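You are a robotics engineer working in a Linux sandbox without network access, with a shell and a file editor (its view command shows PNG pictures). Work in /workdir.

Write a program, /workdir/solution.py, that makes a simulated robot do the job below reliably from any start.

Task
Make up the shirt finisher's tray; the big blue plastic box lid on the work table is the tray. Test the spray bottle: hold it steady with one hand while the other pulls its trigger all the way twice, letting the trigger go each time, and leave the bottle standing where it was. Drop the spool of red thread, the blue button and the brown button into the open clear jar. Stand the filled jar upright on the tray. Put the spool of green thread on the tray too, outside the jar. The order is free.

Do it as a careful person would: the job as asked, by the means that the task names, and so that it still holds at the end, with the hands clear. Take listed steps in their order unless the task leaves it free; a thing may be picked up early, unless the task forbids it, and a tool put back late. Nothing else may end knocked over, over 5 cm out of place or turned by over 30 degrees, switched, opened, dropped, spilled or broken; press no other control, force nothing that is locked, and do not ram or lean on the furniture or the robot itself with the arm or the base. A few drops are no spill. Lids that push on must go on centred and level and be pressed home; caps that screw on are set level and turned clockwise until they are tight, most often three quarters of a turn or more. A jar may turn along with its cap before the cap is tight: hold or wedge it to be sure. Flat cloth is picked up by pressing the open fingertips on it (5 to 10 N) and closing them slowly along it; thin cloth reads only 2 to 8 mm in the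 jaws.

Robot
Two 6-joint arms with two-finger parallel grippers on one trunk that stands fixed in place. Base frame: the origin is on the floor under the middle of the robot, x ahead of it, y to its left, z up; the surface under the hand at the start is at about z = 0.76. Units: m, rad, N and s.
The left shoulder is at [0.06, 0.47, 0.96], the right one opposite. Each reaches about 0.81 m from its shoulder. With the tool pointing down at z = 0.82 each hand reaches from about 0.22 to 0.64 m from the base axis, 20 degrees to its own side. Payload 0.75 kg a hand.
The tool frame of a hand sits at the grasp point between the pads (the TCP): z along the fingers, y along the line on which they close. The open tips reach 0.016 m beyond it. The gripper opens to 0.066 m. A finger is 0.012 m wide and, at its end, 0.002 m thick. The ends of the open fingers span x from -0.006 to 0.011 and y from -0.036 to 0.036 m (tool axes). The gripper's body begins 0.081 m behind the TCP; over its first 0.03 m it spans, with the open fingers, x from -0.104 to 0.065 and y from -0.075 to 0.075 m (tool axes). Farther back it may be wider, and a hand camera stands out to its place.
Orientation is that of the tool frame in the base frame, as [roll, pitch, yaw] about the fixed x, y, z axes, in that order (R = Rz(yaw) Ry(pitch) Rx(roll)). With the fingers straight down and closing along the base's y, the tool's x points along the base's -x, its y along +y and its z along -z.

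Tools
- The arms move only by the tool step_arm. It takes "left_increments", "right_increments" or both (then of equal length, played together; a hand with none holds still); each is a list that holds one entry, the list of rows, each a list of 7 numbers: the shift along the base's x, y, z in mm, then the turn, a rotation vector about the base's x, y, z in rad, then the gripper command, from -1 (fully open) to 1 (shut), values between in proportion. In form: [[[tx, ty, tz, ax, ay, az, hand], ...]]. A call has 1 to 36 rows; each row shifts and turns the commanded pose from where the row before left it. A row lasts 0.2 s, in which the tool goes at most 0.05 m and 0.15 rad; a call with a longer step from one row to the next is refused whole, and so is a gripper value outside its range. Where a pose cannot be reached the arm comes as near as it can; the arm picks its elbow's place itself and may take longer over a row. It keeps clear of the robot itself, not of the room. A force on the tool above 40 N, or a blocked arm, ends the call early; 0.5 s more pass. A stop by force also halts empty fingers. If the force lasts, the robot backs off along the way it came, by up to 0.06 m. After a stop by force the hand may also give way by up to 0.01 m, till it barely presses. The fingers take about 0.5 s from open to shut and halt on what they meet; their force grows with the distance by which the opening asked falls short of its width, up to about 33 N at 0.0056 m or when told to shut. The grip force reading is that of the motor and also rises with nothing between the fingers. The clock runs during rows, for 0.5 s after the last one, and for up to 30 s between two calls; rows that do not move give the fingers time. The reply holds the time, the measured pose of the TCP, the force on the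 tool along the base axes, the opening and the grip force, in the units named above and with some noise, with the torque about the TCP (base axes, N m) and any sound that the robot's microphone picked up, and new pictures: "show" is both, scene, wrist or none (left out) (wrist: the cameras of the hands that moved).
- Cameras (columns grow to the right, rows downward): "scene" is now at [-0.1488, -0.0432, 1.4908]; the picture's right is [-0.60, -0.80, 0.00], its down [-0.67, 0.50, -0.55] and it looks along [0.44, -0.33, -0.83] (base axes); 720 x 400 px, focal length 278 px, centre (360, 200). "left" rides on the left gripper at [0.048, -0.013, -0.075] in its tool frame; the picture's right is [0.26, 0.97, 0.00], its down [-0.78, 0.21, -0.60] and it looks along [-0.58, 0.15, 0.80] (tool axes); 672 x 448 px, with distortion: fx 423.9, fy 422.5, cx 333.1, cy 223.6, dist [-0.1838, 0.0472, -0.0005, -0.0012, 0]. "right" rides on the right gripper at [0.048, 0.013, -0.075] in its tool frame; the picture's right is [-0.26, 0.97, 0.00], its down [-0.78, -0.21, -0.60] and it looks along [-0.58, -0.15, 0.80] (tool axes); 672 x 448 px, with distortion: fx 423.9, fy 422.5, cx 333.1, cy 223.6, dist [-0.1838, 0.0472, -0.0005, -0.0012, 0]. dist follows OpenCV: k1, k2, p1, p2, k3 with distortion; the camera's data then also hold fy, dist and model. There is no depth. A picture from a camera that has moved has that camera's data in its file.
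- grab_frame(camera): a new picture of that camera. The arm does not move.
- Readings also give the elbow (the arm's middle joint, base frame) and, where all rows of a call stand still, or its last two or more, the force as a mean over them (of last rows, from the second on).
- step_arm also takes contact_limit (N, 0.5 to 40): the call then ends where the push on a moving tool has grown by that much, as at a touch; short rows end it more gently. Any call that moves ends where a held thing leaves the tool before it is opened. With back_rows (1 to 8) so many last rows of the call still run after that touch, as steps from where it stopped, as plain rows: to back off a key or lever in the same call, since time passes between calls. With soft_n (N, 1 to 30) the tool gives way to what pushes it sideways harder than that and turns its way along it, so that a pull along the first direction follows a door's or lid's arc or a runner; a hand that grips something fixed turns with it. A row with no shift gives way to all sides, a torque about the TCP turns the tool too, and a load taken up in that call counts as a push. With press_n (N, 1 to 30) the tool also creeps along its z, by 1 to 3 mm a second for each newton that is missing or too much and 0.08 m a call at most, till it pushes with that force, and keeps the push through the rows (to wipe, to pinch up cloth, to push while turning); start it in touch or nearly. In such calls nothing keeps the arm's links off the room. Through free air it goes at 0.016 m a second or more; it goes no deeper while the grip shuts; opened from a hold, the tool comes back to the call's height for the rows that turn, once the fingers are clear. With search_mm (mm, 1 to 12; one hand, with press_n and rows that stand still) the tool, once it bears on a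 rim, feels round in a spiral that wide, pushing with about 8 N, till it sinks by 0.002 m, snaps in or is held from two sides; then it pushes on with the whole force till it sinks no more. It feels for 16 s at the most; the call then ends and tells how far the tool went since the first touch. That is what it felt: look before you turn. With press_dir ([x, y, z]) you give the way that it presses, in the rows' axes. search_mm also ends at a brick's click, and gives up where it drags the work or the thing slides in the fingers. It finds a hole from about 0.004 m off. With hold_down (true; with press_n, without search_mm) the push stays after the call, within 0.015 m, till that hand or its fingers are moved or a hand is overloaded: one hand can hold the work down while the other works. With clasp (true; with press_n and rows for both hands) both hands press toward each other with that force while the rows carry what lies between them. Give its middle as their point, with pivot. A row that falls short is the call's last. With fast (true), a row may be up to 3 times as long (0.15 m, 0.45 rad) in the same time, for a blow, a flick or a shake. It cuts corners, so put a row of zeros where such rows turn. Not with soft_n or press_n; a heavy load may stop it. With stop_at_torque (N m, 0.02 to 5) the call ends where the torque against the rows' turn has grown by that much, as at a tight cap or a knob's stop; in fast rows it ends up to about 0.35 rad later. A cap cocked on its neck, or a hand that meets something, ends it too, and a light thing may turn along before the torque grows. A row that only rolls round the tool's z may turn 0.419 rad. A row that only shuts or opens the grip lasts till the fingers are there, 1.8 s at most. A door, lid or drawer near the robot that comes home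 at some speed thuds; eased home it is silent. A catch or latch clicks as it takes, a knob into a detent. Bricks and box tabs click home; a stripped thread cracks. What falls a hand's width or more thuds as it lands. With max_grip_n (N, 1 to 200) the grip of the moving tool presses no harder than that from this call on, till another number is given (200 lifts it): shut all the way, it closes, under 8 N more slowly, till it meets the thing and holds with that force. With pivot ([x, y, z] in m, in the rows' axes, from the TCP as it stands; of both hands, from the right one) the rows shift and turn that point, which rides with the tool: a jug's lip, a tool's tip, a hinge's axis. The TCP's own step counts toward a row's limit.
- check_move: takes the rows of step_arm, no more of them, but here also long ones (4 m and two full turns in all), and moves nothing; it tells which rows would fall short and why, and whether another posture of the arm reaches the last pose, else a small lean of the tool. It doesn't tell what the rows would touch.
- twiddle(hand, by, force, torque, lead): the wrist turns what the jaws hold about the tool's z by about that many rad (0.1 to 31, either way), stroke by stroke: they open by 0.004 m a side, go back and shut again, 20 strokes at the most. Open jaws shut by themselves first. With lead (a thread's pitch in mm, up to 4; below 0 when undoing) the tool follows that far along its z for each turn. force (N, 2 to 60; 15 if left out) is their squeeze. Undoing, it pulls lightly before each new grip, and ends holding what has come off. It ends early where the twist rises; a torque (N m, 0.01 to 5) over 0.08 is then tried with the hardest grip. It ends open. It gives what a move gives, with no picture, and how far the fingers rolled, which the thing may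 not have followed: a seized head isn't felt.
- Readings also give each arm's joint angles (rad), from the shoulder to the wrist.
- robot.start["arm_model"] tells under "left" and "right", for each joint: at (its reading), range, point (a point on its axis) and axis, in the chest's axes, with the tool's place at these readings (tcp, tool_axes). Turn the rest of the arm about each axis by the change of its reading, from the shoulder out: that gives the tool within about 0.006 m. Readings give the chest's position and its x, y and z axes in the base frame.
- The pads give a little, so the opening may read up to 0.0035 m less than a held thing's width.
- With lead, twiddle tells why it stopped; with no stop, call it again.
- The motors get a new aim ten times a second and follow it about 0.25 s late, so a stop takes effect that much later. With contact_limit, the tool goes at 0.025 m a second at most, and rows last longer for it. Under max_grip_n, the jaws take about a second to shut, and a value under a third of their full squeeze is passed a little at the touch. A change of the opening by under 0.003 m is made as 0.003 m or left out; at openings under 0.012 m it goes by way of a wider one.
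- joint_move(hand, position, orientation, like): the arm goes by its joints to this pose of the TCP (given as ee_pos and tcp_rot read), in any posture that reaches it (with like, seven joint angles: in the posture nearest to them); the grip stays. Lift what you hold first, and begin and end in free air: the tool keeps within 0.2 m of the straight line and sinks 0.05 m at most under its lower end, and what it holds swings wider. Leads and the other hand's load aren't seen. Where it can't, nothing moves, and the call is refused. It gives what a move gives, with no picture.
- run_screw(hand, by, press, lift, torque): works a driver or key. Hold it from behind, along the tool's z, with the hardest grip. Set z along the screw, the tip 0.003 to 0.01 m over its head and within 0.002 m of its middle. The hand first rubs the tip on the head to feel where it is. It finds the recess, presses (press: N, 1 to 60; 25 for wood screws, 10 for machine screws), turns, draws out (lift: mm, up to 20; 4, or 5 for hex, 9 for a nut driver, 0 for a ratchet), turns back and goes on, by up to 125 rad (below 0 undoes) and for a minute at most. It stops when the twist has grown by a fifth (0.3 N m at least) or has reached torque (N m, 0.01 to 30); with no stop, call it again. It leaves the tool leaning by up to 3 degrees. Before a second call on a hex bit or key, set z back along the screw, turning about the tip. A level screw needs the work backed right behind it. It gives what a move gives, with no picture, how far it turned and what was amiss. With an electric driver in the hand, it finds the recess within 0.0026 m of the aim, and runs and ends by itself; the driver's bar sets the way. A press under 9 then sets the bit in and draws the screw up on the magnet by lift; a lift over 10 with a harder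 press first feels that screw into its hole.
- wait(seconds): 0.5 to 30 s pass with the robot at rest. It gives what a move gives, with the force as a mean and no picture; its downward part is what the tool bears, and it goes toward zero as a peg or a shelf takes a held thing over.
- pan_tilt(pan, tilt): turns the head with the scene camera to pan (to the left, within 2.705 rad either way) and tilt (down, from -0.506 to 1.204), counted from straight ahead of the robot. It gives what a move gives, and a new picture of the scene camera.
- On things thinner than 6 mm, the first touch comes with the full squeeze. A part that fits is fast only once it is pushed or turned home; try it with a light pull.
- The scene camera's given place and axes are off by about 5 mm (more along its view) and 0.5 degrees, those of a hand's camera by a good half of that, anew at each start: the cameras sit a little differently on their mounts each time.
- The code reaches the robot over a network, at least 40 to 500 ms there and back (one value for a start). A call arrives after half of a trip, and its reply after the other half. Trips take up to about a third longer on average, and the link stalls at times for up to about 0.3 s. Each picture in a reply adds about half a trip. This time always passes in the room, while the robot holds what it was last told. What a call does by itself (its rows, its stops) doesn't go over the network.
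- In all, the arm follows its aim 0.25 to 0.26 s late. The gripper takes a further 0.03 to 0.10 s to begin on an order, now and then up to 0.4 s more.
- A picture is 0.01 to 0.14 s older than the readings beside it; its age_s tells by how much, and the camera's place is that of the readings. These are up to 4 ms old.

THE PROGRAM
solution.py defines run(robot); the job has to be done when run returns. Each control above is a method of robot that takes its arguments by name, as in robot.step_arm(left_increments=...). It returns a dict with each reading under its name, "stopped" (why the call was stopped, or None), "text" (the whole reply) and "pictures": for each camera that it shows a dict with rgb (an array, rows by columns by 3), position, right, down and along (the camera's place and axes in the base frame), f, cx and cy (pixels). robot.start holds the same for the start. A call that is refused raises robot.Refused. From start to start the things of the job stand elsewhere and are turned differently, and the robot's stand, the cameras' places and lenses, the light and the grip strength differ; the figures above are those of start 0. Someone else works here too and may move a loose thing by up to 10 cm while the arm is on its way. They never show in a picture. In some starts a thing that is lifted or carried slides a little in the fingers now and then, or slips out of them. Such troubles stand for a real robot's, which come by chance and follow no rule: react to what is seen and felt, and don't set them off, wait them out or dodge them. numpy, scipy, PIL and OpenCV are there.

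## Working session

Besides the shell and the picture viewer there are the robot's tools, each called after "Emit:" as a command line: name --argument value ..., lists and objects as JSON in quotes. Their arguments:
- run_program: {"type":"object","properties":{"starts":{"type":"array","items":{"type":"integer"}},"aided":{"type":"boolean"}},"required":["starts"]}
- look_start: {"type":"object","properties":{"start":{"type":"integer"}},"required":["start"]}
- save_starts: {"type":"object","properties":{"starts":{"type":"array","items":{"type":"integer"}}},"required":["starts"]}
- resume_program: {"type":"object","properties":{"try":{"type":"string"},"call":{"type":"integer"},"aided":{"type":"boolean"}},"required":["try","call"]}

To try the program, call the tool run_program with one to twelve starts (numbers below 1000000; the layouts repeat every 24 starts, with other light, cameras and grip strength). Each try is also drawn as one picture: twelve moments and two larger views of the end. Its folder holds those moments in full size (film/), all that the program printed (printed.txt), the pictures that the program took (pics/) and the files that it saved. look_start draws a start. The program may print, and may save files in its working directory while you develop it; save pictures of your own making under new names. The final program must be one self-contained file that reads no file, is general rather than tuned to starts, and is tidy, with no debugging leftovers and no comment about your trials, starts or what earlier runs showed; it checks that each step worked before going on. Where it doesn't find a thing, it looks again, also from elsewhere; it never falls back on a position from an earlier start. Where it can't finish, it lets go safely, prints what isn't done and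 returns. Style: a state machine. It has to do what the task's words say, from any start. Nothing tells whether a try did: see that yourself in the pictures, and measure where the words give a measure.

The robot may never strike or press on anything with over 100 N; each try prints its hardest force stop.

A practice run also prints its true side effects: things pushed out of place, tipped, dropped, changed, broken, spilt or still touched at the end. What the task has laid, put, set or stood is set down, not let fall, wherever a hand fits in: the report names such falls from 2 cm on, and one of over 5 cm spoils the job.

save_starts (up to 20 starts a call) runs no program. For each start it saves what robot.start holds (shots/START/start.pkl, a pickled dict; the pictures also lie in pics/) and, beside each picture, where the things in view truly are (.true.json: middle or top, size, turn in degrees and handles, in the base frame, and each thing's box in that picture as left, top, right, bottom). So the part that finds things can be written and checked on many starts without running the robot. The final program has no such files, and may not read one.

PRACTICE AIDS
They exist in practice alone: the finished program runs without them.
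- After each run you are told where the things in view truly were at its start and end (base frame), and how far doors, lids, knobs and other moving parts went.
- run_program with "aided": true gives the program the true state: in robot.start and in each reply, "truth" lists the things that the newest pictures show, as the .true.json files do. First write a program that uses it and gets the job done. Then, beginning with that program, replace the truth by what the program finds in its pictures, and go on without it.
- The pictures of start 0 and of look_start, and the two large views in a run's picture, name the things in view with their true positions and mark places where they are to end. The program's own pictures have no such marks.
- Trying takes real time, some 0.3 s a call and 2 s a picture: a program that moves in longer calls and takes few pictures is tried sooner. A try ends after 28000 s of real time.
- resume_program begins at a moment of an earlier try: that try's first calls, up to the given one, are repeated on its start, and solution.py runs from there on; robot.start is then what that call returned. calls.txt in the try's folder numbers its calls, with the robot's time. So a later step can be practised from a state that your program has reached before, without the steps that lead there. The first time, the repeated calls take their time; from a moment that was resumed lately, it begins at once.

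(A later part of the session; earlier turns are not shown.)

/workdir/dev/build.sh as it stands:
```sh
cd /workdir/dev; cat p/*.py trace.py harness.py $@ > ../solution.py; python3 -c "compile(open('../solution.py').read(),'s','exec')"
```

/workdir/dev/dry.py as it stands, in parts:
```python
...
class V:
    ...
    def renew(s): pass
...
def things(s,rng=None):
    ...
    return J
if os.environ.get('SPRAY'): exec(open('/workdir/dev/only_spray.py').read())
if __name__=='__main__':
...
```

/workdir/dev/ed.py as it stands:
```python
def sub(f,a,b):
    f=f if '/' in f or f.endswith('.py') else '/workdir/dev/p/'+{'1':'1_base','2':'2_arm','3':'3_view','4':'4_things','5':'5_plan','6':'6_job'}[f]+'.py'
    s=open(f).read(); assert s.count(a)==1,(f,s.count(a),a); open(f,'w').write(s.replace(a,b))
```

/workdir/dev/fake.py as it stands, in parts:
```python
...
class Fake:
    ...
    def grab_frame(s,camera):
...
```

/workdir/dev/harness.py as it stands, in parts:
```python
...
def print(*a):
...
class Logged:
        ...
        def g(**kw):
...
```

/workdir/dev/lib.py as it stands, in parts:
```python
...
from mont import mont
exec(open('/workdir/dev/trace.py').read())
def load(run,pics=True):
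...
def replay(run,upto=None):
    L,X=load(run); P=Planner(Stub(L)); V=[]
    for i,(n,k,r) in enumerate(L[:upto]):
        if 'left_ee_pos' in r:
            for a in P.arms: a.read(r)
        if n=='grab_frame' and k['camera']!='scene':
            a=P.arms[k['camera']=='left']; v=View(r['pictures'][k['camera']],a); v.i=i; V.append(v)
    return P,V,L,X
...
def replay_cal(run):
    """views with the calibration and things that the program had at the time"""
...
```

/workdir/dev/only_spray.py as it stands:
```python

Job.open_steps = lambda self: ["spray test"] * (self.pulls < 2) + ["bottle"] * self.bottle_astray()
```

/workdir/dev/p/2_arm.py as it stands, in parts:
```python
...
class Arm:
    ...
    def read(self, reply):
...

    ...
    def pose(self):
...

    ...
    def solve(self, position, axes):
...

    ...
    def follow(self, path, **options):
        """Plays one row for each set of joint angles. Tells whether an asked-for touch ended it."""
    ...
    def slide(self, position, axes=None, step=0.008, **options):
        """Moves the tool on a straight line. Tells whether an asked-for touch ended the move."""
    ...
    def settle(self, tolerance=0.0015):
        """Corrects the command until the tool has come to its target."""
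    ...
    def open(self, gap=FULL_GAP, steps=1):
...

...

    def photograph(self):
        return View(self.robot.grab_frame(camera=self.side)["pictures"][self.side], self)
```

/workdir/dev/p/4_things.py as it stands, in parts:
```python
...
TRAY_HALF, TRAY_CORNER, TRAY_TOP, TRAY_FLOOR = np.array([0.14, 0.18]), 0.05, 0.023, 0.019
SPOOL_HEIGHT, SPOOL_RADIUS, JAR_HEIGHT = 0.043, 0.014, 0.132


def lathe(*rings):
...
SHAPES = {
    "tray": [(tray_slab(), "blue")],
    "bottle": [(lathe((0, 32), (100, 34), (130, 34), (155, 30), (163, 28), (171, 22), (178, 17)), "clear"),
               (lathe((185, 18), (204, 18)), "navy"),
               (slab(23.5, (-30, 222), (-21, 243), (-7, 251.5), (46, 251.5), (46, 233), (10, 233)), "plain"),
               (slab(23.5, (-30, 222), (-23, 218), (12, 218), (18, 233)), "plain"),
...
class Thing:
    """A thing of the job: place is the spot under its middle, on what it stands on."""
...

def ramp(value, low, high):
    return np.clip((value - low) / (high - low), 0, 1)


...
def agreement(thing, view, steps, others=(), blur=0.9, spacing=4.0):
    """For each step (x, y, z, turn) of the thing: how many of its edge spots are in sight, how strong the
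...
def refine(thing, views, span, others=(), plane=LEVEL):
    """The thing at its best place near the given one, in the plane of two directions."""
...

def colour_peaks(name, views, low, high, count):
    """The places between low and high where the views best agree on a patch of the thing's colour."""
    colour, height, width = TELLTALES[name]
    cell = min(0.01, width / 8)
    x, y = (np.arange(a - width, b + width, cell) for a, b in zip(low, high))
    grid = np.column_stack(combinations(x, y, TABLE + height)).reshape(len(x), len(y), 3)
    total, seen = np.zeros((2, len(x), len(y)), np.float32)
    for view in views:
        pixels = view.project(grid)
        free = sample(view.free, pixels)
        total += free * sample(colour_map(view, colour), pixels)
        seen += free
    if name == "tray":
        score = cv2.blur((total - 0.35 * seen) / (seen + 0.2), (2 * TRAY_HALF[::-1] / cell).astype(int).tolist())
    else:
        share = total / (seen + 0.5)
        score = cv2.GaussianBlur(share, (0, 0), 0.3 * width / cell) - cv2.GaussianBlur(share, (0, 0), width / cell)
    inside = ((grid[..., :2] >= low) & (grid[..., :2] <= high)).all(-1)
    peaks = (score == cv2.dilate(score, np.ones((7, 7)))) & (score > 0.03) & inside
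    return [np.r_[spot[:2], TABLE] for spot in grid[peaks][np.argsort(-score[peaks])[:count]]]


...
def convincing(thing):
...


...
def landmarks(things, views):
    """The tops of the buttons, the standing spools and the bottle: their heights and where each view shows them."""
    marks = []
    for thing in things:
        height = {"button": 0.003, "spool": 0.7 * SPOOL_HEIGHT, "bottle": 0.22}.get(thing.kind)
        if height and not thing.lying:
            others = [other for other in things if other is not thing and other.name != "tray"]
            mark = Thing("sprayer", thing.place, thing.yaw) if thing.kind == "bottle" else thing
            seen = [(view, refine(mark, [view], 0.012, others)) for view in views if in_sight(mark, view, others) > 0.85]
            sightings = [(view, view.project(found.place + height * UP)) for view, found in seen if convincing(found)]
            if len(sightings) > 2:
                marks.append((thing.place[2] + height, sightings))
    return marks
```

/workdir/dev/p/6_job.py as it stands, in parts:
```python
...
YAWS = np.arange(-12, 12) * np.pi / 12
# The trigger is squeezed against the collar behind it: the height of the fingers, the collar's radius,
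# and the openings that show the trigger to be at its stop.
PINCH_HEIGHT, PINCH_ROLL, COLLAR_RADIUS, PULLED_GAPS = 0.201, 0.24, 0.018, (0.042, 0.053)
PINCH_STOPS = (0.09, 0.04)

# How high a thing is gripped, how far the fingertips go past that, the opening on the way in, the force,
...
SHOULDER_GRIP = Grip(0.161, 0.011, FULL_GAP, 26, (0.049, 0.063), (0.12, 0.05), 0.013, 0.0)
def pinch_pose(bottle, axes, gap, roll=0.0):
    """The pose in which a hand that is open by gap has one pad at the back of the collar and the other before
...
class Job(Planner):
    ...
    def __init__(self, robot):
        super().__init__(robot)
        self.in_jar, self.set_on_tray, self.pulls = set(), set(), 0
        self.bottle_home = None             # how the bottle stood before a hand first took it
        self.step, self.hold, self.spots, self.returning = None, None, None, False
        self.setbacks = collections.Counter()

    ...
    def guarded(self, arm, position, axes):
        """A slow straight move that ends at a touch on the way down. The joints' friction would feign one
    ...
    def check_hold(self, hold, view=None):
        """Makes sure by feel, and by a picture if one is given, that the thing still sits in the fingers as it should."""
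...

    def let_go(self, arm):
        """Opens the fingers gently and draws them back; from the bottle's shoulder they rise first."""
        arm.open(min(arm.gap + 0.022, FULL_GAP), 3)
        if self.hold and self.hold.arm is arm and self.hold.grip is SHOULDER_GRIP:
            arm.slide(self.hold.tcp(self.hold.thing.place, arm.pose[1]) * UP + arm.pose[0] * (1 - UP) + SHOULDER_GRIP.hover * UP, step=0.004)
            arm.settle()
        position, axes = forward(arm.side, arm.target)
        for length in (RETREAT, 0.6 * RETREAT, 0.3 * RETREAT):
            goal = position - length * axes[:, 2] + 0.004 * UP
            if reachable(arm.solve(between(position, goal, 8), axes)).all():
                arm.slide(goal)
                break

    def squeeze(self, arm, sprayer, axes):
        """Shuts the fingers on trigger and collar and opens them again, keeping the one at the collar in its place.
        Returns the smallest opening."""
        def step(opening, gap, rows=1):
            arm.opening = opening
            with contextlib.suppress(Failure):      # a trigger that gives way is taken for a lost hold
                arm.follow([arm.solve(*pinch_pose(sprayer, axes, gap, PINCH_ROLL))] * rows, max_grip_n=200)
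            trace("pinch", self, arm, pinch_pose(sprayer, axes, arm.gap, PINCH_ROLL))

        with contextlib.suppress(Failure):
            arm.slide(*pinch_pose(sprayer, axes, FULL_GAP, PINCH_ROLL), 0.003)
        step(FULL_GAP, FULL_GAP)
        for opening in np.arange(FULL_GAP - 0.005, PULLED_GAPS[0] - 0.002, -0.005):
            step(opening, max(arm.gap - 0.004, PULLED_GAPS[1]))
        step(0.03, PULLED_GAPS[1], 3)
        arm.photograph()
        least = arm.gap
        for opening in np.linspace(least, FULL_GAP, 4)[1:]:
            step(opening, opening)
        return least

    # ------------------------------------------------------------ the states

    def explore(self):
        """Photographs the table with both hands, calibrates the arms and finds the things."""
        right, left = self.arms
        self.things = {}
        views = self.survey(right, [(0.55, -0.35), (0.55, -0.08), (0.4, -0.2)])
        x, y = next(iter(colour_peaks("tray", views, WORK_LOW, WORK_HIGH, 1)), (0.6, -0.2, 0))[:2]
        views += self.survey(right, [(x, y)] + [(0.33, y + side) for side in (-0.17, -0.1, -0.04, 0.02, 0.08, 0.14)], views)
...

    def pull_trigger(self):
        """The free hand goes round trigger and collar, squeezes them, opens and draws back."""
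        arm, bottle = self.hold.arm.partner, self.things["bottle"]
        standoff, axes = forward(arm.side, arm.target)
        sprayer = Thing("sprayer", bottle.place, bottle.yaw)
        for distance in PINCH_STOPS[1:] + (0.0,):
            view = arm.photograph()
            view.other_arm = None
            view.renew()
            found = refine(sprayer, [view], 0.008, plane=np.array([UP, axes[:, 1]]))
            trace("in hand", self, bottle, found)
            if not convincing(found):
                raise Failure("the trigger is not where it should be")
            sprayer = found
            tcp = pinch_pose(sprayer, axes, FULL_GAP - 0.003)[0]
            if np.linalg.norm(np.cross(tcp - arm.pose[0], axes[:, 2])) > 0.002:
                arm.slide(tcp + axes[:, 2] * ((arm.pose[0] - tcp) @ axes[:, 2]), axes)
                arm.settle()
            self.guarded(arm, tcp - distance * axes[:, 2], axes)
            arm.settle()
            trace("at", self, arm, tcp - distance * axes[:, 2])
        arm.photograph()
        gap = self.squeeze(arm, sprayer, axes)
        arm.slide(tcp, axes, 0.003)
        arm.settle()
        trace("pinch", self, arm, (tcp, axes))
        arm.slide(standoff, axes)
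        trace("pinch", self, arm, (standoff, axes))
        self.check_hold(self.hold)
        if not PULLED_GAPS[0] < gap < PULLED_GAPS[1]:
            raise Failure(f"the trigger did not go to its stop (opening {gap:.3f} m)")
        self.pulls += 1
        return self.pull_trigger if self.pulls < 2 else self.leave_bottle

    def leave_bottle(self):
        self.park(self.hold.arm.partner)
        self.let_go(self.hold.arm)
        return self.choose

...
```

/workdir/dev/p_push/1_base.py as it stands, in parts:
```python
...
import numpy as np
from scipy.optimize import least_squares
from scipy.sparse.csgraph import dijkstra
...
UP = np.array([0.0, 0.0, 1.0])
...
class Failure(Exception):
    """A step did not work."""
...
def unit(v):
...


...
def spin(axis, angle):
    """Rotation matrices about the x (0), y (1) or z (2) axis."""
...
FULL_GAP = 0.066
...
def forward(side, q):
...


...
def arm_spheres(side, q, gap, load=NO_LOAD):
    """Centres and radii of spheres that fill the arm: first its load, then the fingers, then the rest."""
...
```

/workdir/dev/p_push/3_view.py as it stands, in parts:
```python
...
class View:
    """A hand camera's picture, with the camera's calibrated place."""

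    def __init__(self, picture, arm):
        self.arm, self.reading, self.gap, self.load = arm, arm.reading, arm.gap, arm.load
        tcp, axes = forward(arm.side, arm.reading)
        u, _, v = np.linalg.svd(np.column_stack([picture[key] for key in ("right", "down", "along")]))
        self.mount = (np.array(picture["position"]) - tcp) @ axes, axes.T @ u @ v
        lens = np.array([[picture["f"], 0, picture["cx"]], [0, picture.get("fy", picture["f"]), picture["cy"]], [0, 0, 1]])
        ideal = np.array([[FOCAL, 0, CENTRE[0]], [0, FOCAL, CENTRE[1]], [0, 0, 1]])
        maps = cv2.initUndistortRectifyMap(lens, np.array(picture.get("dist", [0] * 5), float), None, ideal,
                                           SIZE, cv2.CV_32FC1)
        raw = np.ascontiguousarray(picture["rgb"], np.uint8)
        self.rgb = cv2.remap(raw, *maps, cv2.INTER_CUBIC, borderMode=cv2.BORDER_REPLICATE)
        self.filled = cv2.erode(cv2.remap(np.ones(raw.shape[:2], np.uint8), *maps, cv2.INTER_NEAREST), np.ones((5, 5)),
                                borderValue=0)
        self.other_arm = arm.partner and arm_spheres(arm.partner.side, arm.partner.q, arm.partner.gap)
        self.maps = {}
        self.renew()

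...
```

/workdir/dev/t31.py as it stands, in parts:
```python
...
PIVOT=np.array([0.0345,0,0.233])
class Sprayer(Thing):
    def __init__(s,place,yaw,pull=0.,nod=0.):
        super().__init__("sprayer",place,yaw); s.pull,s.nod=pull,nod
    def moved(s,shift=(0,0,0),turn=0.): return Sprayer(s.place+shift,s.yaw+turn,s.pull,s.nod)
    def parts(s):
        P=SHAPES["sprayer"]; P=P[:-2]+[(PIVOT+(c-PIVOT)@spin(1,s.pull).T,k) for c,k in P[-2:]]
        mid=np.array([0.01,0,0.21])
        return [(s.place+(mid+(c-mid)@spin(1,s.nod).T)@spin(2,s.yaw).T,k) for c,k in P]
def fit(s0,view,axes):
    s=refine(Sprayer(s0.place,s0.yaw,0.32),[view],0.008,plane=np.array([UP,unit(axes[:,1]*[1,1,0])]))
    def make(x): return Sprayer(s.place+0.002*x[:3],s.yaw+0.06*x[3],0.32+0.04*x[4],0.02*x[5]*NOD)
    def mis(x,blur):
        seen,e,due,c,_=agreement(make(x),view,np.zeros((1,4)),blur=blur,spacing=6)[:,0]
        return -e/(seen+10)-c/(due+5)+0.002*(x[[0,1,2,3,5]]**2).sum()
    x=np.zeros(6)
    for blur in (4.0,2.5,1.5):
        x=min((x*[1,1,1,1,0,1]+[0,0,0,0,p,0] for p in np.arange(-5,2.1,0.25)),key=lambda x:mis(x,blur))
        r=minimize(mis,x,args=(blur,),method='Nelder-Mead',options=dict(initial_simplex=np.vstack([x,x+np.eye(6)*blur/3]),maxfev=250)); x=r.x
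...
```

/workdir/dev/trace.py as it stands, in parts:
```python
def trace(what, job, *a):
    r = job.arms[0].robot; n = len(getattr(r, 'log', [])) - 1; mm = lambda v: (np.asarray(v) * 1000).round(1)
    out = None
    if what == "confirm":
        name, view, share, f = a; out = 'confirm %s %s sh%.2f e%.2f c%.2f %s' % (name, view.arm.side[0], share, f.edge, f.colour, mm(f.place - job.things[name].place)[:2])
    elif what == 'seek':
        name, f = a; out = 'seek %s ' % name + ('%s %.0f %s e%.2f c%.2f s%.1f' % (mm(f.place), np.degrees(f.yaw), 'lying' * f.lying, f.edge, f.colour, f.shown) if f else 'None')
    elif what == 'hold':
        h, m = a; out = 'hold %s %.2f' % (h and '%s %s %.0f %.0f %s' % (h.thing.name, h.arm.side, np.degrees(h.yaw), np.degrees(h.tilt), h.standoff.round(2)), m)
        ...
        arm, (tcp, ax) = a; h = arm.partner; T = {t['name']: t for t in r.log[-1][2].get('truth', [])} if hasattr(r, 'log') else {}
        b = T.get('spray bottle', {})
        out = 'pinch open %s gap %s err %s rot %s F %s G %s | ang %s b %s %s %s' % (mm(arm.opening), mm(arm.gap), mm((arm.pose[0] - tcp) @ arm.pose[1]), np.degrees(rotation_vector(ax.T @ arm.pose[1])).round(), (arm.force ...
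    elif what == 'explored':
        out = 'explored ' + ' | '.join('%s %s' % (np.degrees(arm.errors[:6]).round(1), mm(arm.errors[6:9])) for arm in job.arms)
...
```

```bash
cd /workdir/dev; python3 - <<'E'
from ed import sub
sub('1','from scipy.optimize import least_squares','from scipy.optimize import least_squares, minimize')
sub('4','''def ramp(value, low, high):''','''class Sprayer(Thing):
    """The top of the spray bottle, nodding by an angle and with its trigger pulled by another."""

    def __init__(self, place, yaw, pull=0.0, nod=0.0):
        super().__init__("sprayer", place, yaw)
        self.pull, self.nod = pull, nod

    def moved(self, shift=(0, 0, 0), turn=0.0):
        return Sprayer(self.place + shift, self.yaw + turn, self.pull, self.nod)

    def parts(self):
        axes, angles = spin(2, self.yaw), self.nod + self.pull * np.array([0, 0, 0, 0, 1, 1])
        return [(self.place + (TRIGGER_PIVOT + (corners - TRIGGER_PIVOT) @ spin(1, angle).T) @ axes.T, colour)
                for (corners, colour), angle in zip(SHAPES["sprayer"], angles)]


def ramp(value, low, high):''')
sub('4','''SPOOL_HEIGHT, SPOOL_RADIUS, JAR_HEIGHT = 0.043, 0.014, 0.132
''','''SPOOL_HEIGHT, SPOOL_RADIUS, JAR_HEIGHT = 0.043, 0.014, 0.132
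TRIGGER_PIVOT, TRIGGER_TRAVEL = np.array([0.0345, 0, 0.233]), np.radians(20)
''')
sub('4','''def colour_peaks(name, views, low, high, count):''','''def fit_sprayer(guess, view):
    """The sprayer, with the angle of its trigger, that agrees best with a picture from close by."""
    def sprayer(x):
        return Sprayer(guess.place + 0.002 * x[:3], guess.yaw + 0.06 * x[3], guess.pull + 0.04 * x[5], 0.02 * x[4])

    def misfit(x, blur):
        seen, edges, due, coloured, _ = agreement(sprayer(x), view, np.zeros((1, 4)), (), blur, 6.0)[:, 0]
        return 0.002 * x[:5] @ x[:5] - edges / (seen + 10) - coloured / (due + 5)

    x = np.zeros(6)
    for blur in (4.0, 2.5, 1.5):
        x = min((np.r_[x[:5], pull] for pull in np.arange(-5, 2.1, 0.25)), key=lambda trial: misfit(trial, blur))
        simplex = np.vstack([x, x + np.eye(6) * blur / 3])
        x = minimize(misfit, x, (blur,), "Nelder-Mead", options={"initial_simplex": simplex, "maxfev": 250}).x
    return sprayer(x)


def colour_peaks(name, views, low, high, count):''')
sub('4','''Thing("sprayer", thing.place, thing.yaw) if''','''Sprayer(thing.place, thing.yaw) if''')
sub('2','''    def photograph(self):
        return View(self.robot.grab_frame(camera=self.side)["pictures"][self.side], self)''','''    def photograph(self, mask_partner=True):
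        return View(self.robot.grab_frame(camera=self.side)["pictures"][self.side], self, mask_partner)''')
sub('3','''    def __init__(self, picture, arm):''','''    def __init__(self, picture, arm, mask_partner=False):''')
sub('3','''self.other_arm = arm.partner and arm_spheres(''','''self.other_arm = mask_partner and arm_spheres(''')
sub('6','''# The trigger is squeezed against the collar behind it: the height of the fingers, the collar's radius,
# and the openings that show the trigger to be at its stop.
PINCH_HEIGHT, PINCH_ROLL, COLLAR_RADIUS, PULLED_GAPS = 0.201, 0.24, 0.018, (0.042, 0.053)
PINCH_STOPS = (0.09, 0.04)
''','''# The trigger is squeezed toward the collar behind it: the height at which the collar is met, its radius,
# the openings that go with a pulled trigger, the distances at which the hand stops to look on its way in,
# and the rolls of the hand that are tried.
PINCH_HEIGHT, COLLAR_RADIUS, PULLED_GAPS = 0.201, 0.018, (0.042, 0.054)
PINCH_STOPS, PINCH_ROLLS = (0.09, 0.04), (0.24, 0.3, 0.18)
''')
s=open('p/6_job.py').read()
a=s.index('    def let_go(self, arm):'); b=s.index('        position, axes = forward(arm.side, arm.target)\n        for length')
s=s[:a]+'''    def let_go(self, arm):
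        """Opens the fingers gently and draws them back; from the bottle's shoulder they rise first."""
        hold = self.hold
        arm.open(min(arm.gap + 0.022, FULL_GAP), 3)
        if hold and hold.arm is arm and hold.grip is SHOULDER_GRIP:
            position, axes = arm.pose
            arm.slide(np.r_[position[:2], hold.tcp(hold.thing.place, axes)[2] + hold.grip.hover], step=0.004)
            arm.settle()
'''+s[b:]
a=s.index('    def squeeze(self'); b=s.index('    # ------------------------------------------------------------ the states')
s=s[:a]+'''    def squeeze(self, arm, sprayer, axes):
        """Shuts the fingers on trigger and collar and opens them again, keeping the one at the collar in its place.
        Returns the smallest opening and a picture taken there."""
        roll = PINCH_ROLLS[self.weak_pulls % len(PINCH_ROLLS)]

        def step(opening, gap, rows=1):
            arm.opening = opening
            with contextlib.suppress(Failure):      # a trigger that gives way is taken for a lost hold
                arm.follow([arm.solve(*pinch_pose(sprayer, axes, gap, roll))] * rows, max_grip_n=200)
            trace("pinch", self, arm, pinch_pose(sprayer, axes, arm.gap, roll))

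        with contextlib.suppress(Failure):
            arm.slide(*pinch_pose(sprayer, axes, FULL_GAP, roll), 0.003)
        for opening in np.arange(FULL_GAP, PULLED_GAPS[0] - 0.002, -0.005):
            step(opening, max(opening, arm.gap - 0.004, PULLED_GAPS[1]))
        step(0.03, PULLED_GAPS[1], 4)
        least, view = arm.gap, arm.photograph(mask_partner=False)
        for opening in np.linspace(least, FULL_GAP, 4)[1:]:
            step(opening, opening)
        return least, view

'''+s[b:]
a=s.index('    def pull_trigger(self'); b=s.index('    def leave_bottle')
s=s[:a]+'''    def pull_trigger(self):
        """The free hand goes round trigger and collar, squeezes them, opens and draws back."""
        arm, bottle = self.hold.arm.partner, self.things["bottle"]
        standoff, axes = forward(arm.side, arm.target)
        sprayer, across = Sprayer(bottle.place, bottle.yaw), np.array([UP, axes[:, 1]])
        for distance in PINCH_STOPS[1:] + (0.0,):
            sprayer = refine(sprayer, [arm.photograph(mask_partner=False)], 0.008, plane=across)
            trace("in hand", self, bottle, sprayer)
            if not convincing(sprayer):
                raise Failure("the trigger is not where it should be")
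            tcp = pinch_pose(sprayer, axes, FULL_GAP - 0.003)[0]
            if np.linalg.norm(np.cross(tcp - arm.pose[0], axes[:, 2])) > 0.002:
                arm.slide(tcp + axes[:, 2] * ((arm.pose[0] - tcp) @ axes[:, 2]), axes)
                arm.settle()
            self.guarded(arm, tcp - distance * axes[:, 2], axes)
            arm.settle()
            trace("at", self, arm, tcp - distance * axes[:, 2])
        gap, view = self.squeeze(arm, sprayer, axes)
        arm.slide(tcp, axes, 0.003)
        arm.settle()
        trace("pinch", self, arm, (tcp, axes))
        arm.slide(standoff, axes)
        trace("pinch", self, arm, (standoff, axes))
        self.check_hold(self.hold)
        if not PULLED_GAPS[0] < gap < PULLED_GAPS[1]:
            raise Failure(f"the fingers did not bear on the trigger as they should (opening {gap:.3f} m)")
        sprayer.pull = 0.92 * TRIGGER_TRAVEL
        pulled = fit_sprayer(refine(sprayer, [view], 0.008, plane=across), view)
        trace("pulled", self, pulled)
        self.things["bottle"] = bottle.moved(turn=pulled.yaw - bottle.yaw)
        if pulled.pull < sprayer.pull:
            self.weak_pulls += 1
            raise Failure(f"the trigger went only {np.degrees(pulled.pull):.0f} degrees")
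        self.pulls += 1
        return self.pull_trigger if self.pulls < 2 else self.leave_bottle

'''+s[b:]
s=s.replace("self.in_jar, self.set_on_tray, self.pulls = set(), set(), 0","self.in_jar, self.set_on_tray, self.pulls, self.weak_pulls = set(), set(), 0, 0")
open('p/6_job.py','w').write(s)
sub('trace.py',"    elif what == 'explored':","    elif what == 'pulled':\n        out = 'pulled %.1f yaw %.0f nod %.1f' % tuple(np.degrees([a[0].pull, a[0].yaw, a[0].nod]))\n    elif what == 'explored':")
sub('lib.py',"v=View(r['pictures'][k['camera']],a); v.i=i","v=View(r['pictures'][k['camera']],a,True); v.i=i")
E
cat > t32.py <<'E'
import sys; sys.path.insert(0,'/workdir/dev')
from lib import *
for run in sys.argv[1:]:
    P,V,L,X,things_at=replay_cal(run)
    for i,v in V.items():
        T={t['name']:t for t in L[i][2].get('truth',[])}
        if v.arm.side=='right' and 0.042<v.gap<0.058 and 'spray trigger' in T:
            b=things_at(i)['bottle']; v.other_arm=None; v.renew()
            axes=forward('right',v.reading+v.arm.errors[:6])[1]
            s=fit_sprayer(refine(Sprayer(b.place,b.yaw,0.32),[v],0.008,plane=np.array([UP,unit(axes[:,1]*[1,1,0])])),v)
            print(run,i,T['spray trigger']['now'],'%.1f'%np.degrees(s.pull),T['spray bottle']['yaw']%360+28,'%.0f'%(np.degrees(s.yaw)%360))
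E
python3 t32.py 014_start0 014_start2 014_start4 013_start2 013_start4 | tr '\n' ';'; cat dry.py | head -70; cat dry2.sh
```

```text
014_start0 85 20.0 21.4 208.0 206;014_start0 107 20.0 21.0 209.0 208;014_start0 130 20.0 19.4 210.0 206;014_start0 154 20.0 21.5 210.0 208;014_start0 176 16.0 16.7 214.0 211;014_start0 201 20.0 20.8 218.0 216;014_start2 82 20.0 21.1 210.0 210;014_start2 114 19.8 21.9 215.0 213;014_start2 149 20.0 21.2 221.0 219;014_start4 82 20.0 21.5 210.0 209;014_start4 106 19.7 20.5 212.0 210;014_start4 132 20.0 22.4 215.0 215;014_start4 155 19.9 20.6 216.0 216;013_start2 267 19.3 20.2 212.0 212;013_start4 130 15.1 13.8 209.0 211;013_start4 196 15.3 14.1 211.0 212;013_start4 248 16.4 19.6 213.0 211;# whole job, kinematically, with perfect perception
from lib import *
import lib, copy, traceback
class Fake:
    class Refused(Exception): pass
    def __init__(s,n):
        s.start=pickle.load(open(f'/workdir/shots/{n}/start.pkl','rb')); s.r={k:copy.deepcopy(v) for k,v in s.start.items() if k!='pictures'}; s.q={}; s.P={}; s.t=0; s.top={}
        for side in SHOULDER:
            s.q[side]=PARKED[side].copy(); s.P[side]=forward(side,s.q[side])
        s.start=dict(s.rep(),pictures=s.start['pictures'])
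    def rep(s):
        for side in SHOULDER:
            q=s.q[side]; m=MIRROR[side]; s.r[side+'_joint angles']=[m*q[0],q[1],0,q[2],m*q[3],q[4],m*q[5]]
        for a in getattr(s,'arms',[]):
            if a.carried: n=a.carried.name; s.top[n]=max(s.top.get(n,0),(s.P[a.side][0]+a.load@s.P[a.side][1].T)[:,2].min()-TABLE)
        return dict(s.r,stopped=None,pictures={})
    def ik(s,side,b):
        k=lib.JOINT_LOW,lib.JOINT_HIGH,lib.STRAIGHT_WRIST; lib.JOINT_LOW,lib.JOINT_HIGH,lib.STRAIGHT_WRIST=k[0]-1,k[1]+1,0
        s.q[side]=inverse(side,*s.P[side],b); lib.JOINT_LOW,lib.JOINT_HIGH,lib.STRAIGHT_WRIST=k
    def step_arm(s,**kw):
        s.t+=1
        for side in SHOULDER:
            for row in kw.get(side+'_increments',[[]])[0]:
                if not(np.linalg.norm(row[:3])<50 and np.linalg.norm(row[3:6])<.15): print('LONG ROW',np.round(row,2)); raise s.Refused('long')
                p,R=s.P[side]; s.P[side]=(p+np.array(row[:3])/1000,Rotation.from_rotvec(row[3:6]).as_matrix()@R); s.t+=.2; s.r[side+'_finger_gap']=.033*(1-row[6])
                if row[6]==1 and s.job.hold and s.job.hold.arm.side==side: s.r[side+'_finger_gap']=np.mean(s.job.hold.grip.widths)
            s.ik(side,np.sign(s.q[side][4]))
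        return s.rep()
    def joint_move(s,hand,position,orientation,like):
        s.t+=2; s.P[hand]=(np.array(position),Rotation.from_euler('xyz',orientation).as_matrix()); s.ik(hand,np.sign(like[5])); return s.rep()
Arm.lag=lambda s,q:np.zeros(6)
class V:
    def __init__(s,arm): s.position=arm.pose[0]
    def unmasked(s): return s
    def renew(s): pass
Arm.photograph=lambda s:V(s)
def good(t,*a,**k):
    t=t.moved(); t.edge=2; t.colour=1; return t
lib.refine=good
lib.search=lambda name,views,low,high,known:Thing(name,np.r_[(low+high)/2,TABLE])
Job.confirm=lambda s,n,v,span=0:True
def td(arm):
    J=arm.robot.job; p,R=arm.pose
    if arm.carried: p=p-(J.hold.in_hand().place[2]-J.spots[0,2])*UP
    else: p=p-.006*UP
    arm.slide(p); arm.exact=False
Arm.touch_down=td
Job.squeeze=lambda s,*a:.048
def things(s,rng=None):
    T=true_things(s); D={k:T[k] for k in ('tray','bottle','jar')}
    sp=sorted(T['thread spool'],key=lambda p:p[1])
    for n,p in zip(('red spool','green spool'),sp): D[n]=Thing(n,p)
    for n,p in zip(('blue button','brown button'),T.get('button',[])): D[n]=Thing(n,p)
    for n,dy in (('blue button',-.1),('brown button',-.15)):
        if n not in D: D[n]=Thing(n,D['jar'].place+[0,dy,0])
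    note=''
    while rng is not None:
        n=rng.choice(NAMES[1:]); t=D[n].moved(rng.uniform(.05,.1)*heading(rng.uniform(0,7)),rng.normal()*.15); r={'bottle':.035,'jar':.035}.get(n,.014)
        B=sum((o.blocks() for k,o in D.items() if k!=n),[])
        if distances(t.place+.002*UP,B)>r+.012 and t.place[0]>.21+r and D['tray'].place[1]-.27+r<t.place[1]<D['bottle'].place[1]+.19-r:
            D[n]=t; note=f'moved {n} {t.place[:2].round(3)}'; break
    return D,note
def go(s,seed=None,verbose=False):
    F=Fake(s); J=Job(F); F.job=J; F.arms=J.arms; D,note=things(s,None if seed is None else np.random.default_rng([s,seed])); out=[]
    def tr(what,job,*a):
        if what=='hold':
            h=a[0]; out.append(f'{h.thing.name[:3]}:{h.arm.side[0]}{"-" if h.standoff[4]<0 else ""}{round(np.degrees(h.yaw))}/{round(np.degrees(h.tilt))}' if h else 'NONE')
    def pt():
        a=J.hold.arm.partner; z=forward(a.side,a.target)[1]; out.append(f'[pinch {a.side[0]} {np.degrees(np.arctan2(z[1,2],z[0,2])):.0f} el{np.degrees(np.arcsin(z[2,2])):.0f} cam{z[2,0]:+.0f} {a.q.round(1)}]'); return Job.pull_trigger(J)
    J.pull_trigger=pt
export OMP_NUM_THREADS=1; cd /workdir/dev; (timeout 550 python3 dry.py $1 $(seq 0 11) > /tmp/a.txt 2>&1 & timeout 550 python3 dry.py $1 $(seq 12 23) > /tmp/b.txt 2>&1; wait); cat /tmp/a.txt /tmp/b.txt > /tmp/dry.txt
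```

```bash
cd /workdir/dev; python3 - <<'E'
from ed import sub
sub('dry.py','Arm.photograph=lambda s:V(s)','Arm.photograph=lambda s,**k:V(s)\nlib.fit_sprayer=lambda g,v:Sprayer(g.place,g.yaw,.36)')
sub('dry.py','Job.squeeze=lambda s,*a:.048','Job.squeeze=lambda s,*a:(.048,None)')
E
sh dry2.sh -; cut -c1-260 /tmp/dry.txt | head -50
```

```text
0 None  blu:r-90/-40 bro:r-75/-16 red:r120/-32 jar:r-15/-32 gre:r-180/-8 bot:l-105/85 [pinch r 98 el0 cam-1 [ 0.2  0.5  2.  -1.6 -1.6  0.7]] <The job is done.> top [50, 50] [-0.07  0.09] [-0.08 -0.09] t406 cpu2
1 None  blu:r135/0 bro:r-30/-8 red:r165/-16 jar:r150/-24 gre:r-30/0 bot:l-120/85 [pinch r 98 el-0 cam-1 [ 0.3  0.5  1.9 -1.5 -1.5  0.7]] <The job is done.> top [50, 50] [-0.06 -0.03] [-0.03 -0.14] t371 cpu2
2 None  blu:r15/0 bro:r15/-8 red:r135/-32 jar:r165/16 gre:r-165/0 bot:l-120/85 [pinch r 98 el-0 cam-1 [ 0.3  0.5  1.9 -1.5 -1.5  0.7]] <The job is done.> top [50, 50] [-0.07  0.03] [-0.08 -0.09] t350 cpu2
3 None  blu:r-180/0 bro:r-30/-24 red:r105/-16 jar:r30/-24 gre:r105/-8 bot:l-120/85 [pinch r 98 el-0 cam-1 [ 0.3  0.5  1.9 -1.5 -1.5  0.7]] <The job is done.> top [50, 50] [-0.06  0.03] [-0.08 -0.09] t381 cpu2
4 None  blu:r-45/0 bro:r-105/0 red:r60/0 jar:r-30/-24 gre:r135/-24 bot:l-120/75 [pinch r 98 el-0 cam-1 [ 0.3  0.5  1.9 -1.5 -1.5  0.7]] <The job is done.> top [50, 50] [-0.07  0.09] [-0.08 -0.03] t359 cpu2
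5 None  blu:r-30/32 bro:r-90/-16 red:r135/-16 jar:r-45/-16 gre:r165/-24 bot:l-105/85 [pinch r 98 el0 cam-1 [ 0.2  0.5  2.  -1.6 -1.6  0.7]] <The job is done.> top [50, 50] [-0.06  0.03] [-0.08 -0.09] t403 cpu2
6 None  blu:r120/0 bro:r-75/-32 red:r90/-16 jar:r-30/-32 gre:r135/0 bot:l-120/85 [pinch r 98 el-0 cam-1 [ 0.3  0.5  1.9 -1.5 -1.5  0.7]] <The job is done.> top [50, 50] [-0.06  0.09] [-0.09 -0.08] t394 cpu3
7 None  blu:r150/0 bro:r75/-8 red:r165/-16 jar:r-30/-24 gre:r15/0 bot:l-120/85 [pinch r 98 el-0 cam-1 [ 0.3  0.5  1.9 -1.5 -1.5  0.7]] <The job is done.> top [50, 50] [-0.06  0.03] [-0.08 -0.09] t384 cpu3
8 None  blu:r90/0 bro:r-15/-8 red:r150/0 jar:r0/-32 gre:r105/0 bot:l-120/85 [pinch r 98 el-0 cam-1 [ 0.3  0.5  1.9 -1.5 -1.5  0.7]] <The job is done.> top [50, 50] [-0.07  0.08] [-0.08 -0.03] t385 cpu2
9 None  blu:r-75/-32 bro:r-45/0 red:r-30/0 jar:r120/-24 gre:r-180/-40 bot:l-120/85 [pinch r 98 el-0 cam-1 [ 0.3  0.5  1.9 -1.5 -1.5  0.7]] <The job is done.> top [50, 50] [-0.06 -0.03] [ 0.03 -0.09] t438 cpu2
10 None  blu:r-45/-8 bro:r-60/-16 red:r165/-32 jar:r-15/-16 gre:r90/-8 bot:l-105/85 [pinch r 98 el0 cam-1 [ 0.2  0.5  2.  -1.6 -1.6  0.7]] <The job is done.> top [50, 50] [-0.06  0.03] [-0.08 -0.09] t375 cpu2
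11 None  blu:r135/-8 bro:r150/-32 red:r60/0 jar:r-15/-32 gre:r-165/-16 bot:l-90/75 [pinch r 98 el-0 cam+1 [ 0.1  0.6  1.8 -1.6 -1.6 -2.4]] <The job is done.> top [50, 50] [-0.07  0.09] [-0.08 -0.09] t392 cpu2
12 None  blu:r-60/-16 bro:r-30/0 red:r-60/-32 jar:r30/-24 gre:r-15/40 bot:l-120/85 [pinch r 98 el-0 cam-1 [ 0.3  0.5  1.9 -1.5 -1.5  0.7]] <The job is done.> top [50, 50] [-0.07  0.03] [-0.08 -0.09] t354 cpu2
13 None  blu:r120/-16 bro:r120/0 red:r-165/0 jar:r45/16 gre:r120/0 bot:l-120/85 [pinch r 98 el-0 cam-1 [ 0.3  0.5  1.9 -1.5 -1.5  0.7]] <The job is done.> top [50, 50] [-0.06  0.03] [-0.08 -0.09] t377 cpu2
14 None  blu:r105/0 bro:r75/0 red:r120/-8 jar:r45/16 gre:r-180/-32 bot:l-120/85 [pinch r 98 el-0 cam-1 [ 0.3  0.5  1.9 -1.5 -1.5  0.7]] <The job is done.> top [50, 50] [-0.07  0.03] [-0.08 -0.09] t365 cpu2
15 None  blu:r165/0 bro:r120/0 red:r150/-16 jar:r165/16 gre:r-165/-16 bot:l-120/85 [pinch r 98 el-0 cam-1 [ 0.3  0.5  1.9 -1.5 -1.5  0.7]] <The job is done.> top [50, 50] [-0.07  0.03] [-0.08 -0.09] t377 cpu2
16 None  blu:r-75/-32 bro:r105/-16 red:r120/-24 jar:r165/16 gre:r-180/-16 bot:l-120/85 [pinch r 98 el-0 cam-1 [ 0.3  0.5  1.9 -1.5 -1.5  0.7]] <The job is done.> top [50, 50] [-0.07  0.03] [-0.08 -0.09] t357 cpu2
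17 None  blu:r0/-24 bro:r0/-8 red:r165/0 jar:r75/-24 gre:r150/0 bot:l-120/85 [pinch r 98 el-0 cam-1 [ 0.3  0.5  1.9 -1.5 -1.5  0.7]] <The job is done.> top [50, 50] [-0.06 -0.03] [-0.03 -0.14] t354 cpu2
18 None  blu:r135/-24 bro:r60/0 red:r165/-8 jar:r-60/-24 gre:r165/-32 bot:l-120/85 [pinch r 98 el-0 cam-1 [ 0.3  0.5  1.9 -1.5 -1.5  0.7]] <The job is done.> top [50, 50] [-0.06  0.03] [-0.08 -0.09] t388 cpu2
19 None  blu:r-90/-16 bro:r-120/-32 red:r-90/8 jar:r90/0 gre:r135/-24 NONE bot:l--90/75 NONE bot:l--90/75 NONE bot:l--90/65 bot:l-105/75 bot:r28/0 bot:l-90/75 [pinch r 98 el-0 cam+1 [-0.1  0.4  2.1  1.3  1.7  0.6]] bot:r28/-8 <The job is done.> top [50, 50] [-
20 None  blu:r135/0 bro:r60/0 red:r135/-16 jar:r30/-24 gre:r30/0 bot:l-120/85 [pinch r 98 el-0 cam-1 [ 0.3  0.5  1.9 -1.5 -1.5  0.7]] <The job is done.> top [50, 50] [-0.06  0.03] [-0.08 -0.09] t395 cpu2
21 None  blu:r90/0 bro:r30/-8 red:r120/-8 jar:r-30/-24 gre:r-180/-32 bot:l-120/85 [pinch r 98 el-0 cam-1 [ 0.3  0.5  1.9 -1.5 -1.5  0.7]] <The job is done.> top [50, 50] [-0.07  0.03] [-0.08 -0.09] t364 cpu2
22 None  blu:r-75/-32 bro:r-15/0 red:r135/-8 jar:r15/-16 gre:r15/0 bot:l-105/85 [pinch r 98 el0 cam-1 [ 0.2  0.5  2.  -1.6 -1.6  0.7]] <The job is done.> top [50, 50] [-0.07  0.03] [-0.08 -0.09] t389 cpu2
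23 None  blu:r165/0 bro:r-60/-16 red:r120/-16 jar:r30/-16 gre:r120/0 bot:l-105/85 [pinch r 98 el0 cam-1 [ 0.2  0.5  2.  -1.6 -1.6  0.7]] <The job is done.> top [50, 50] [-0.07  0.03] [-0.08 -0.09] t389 cpu2
```

```bash
cd /workdir; sh dev/build.sh
```

```text
(no output)
```

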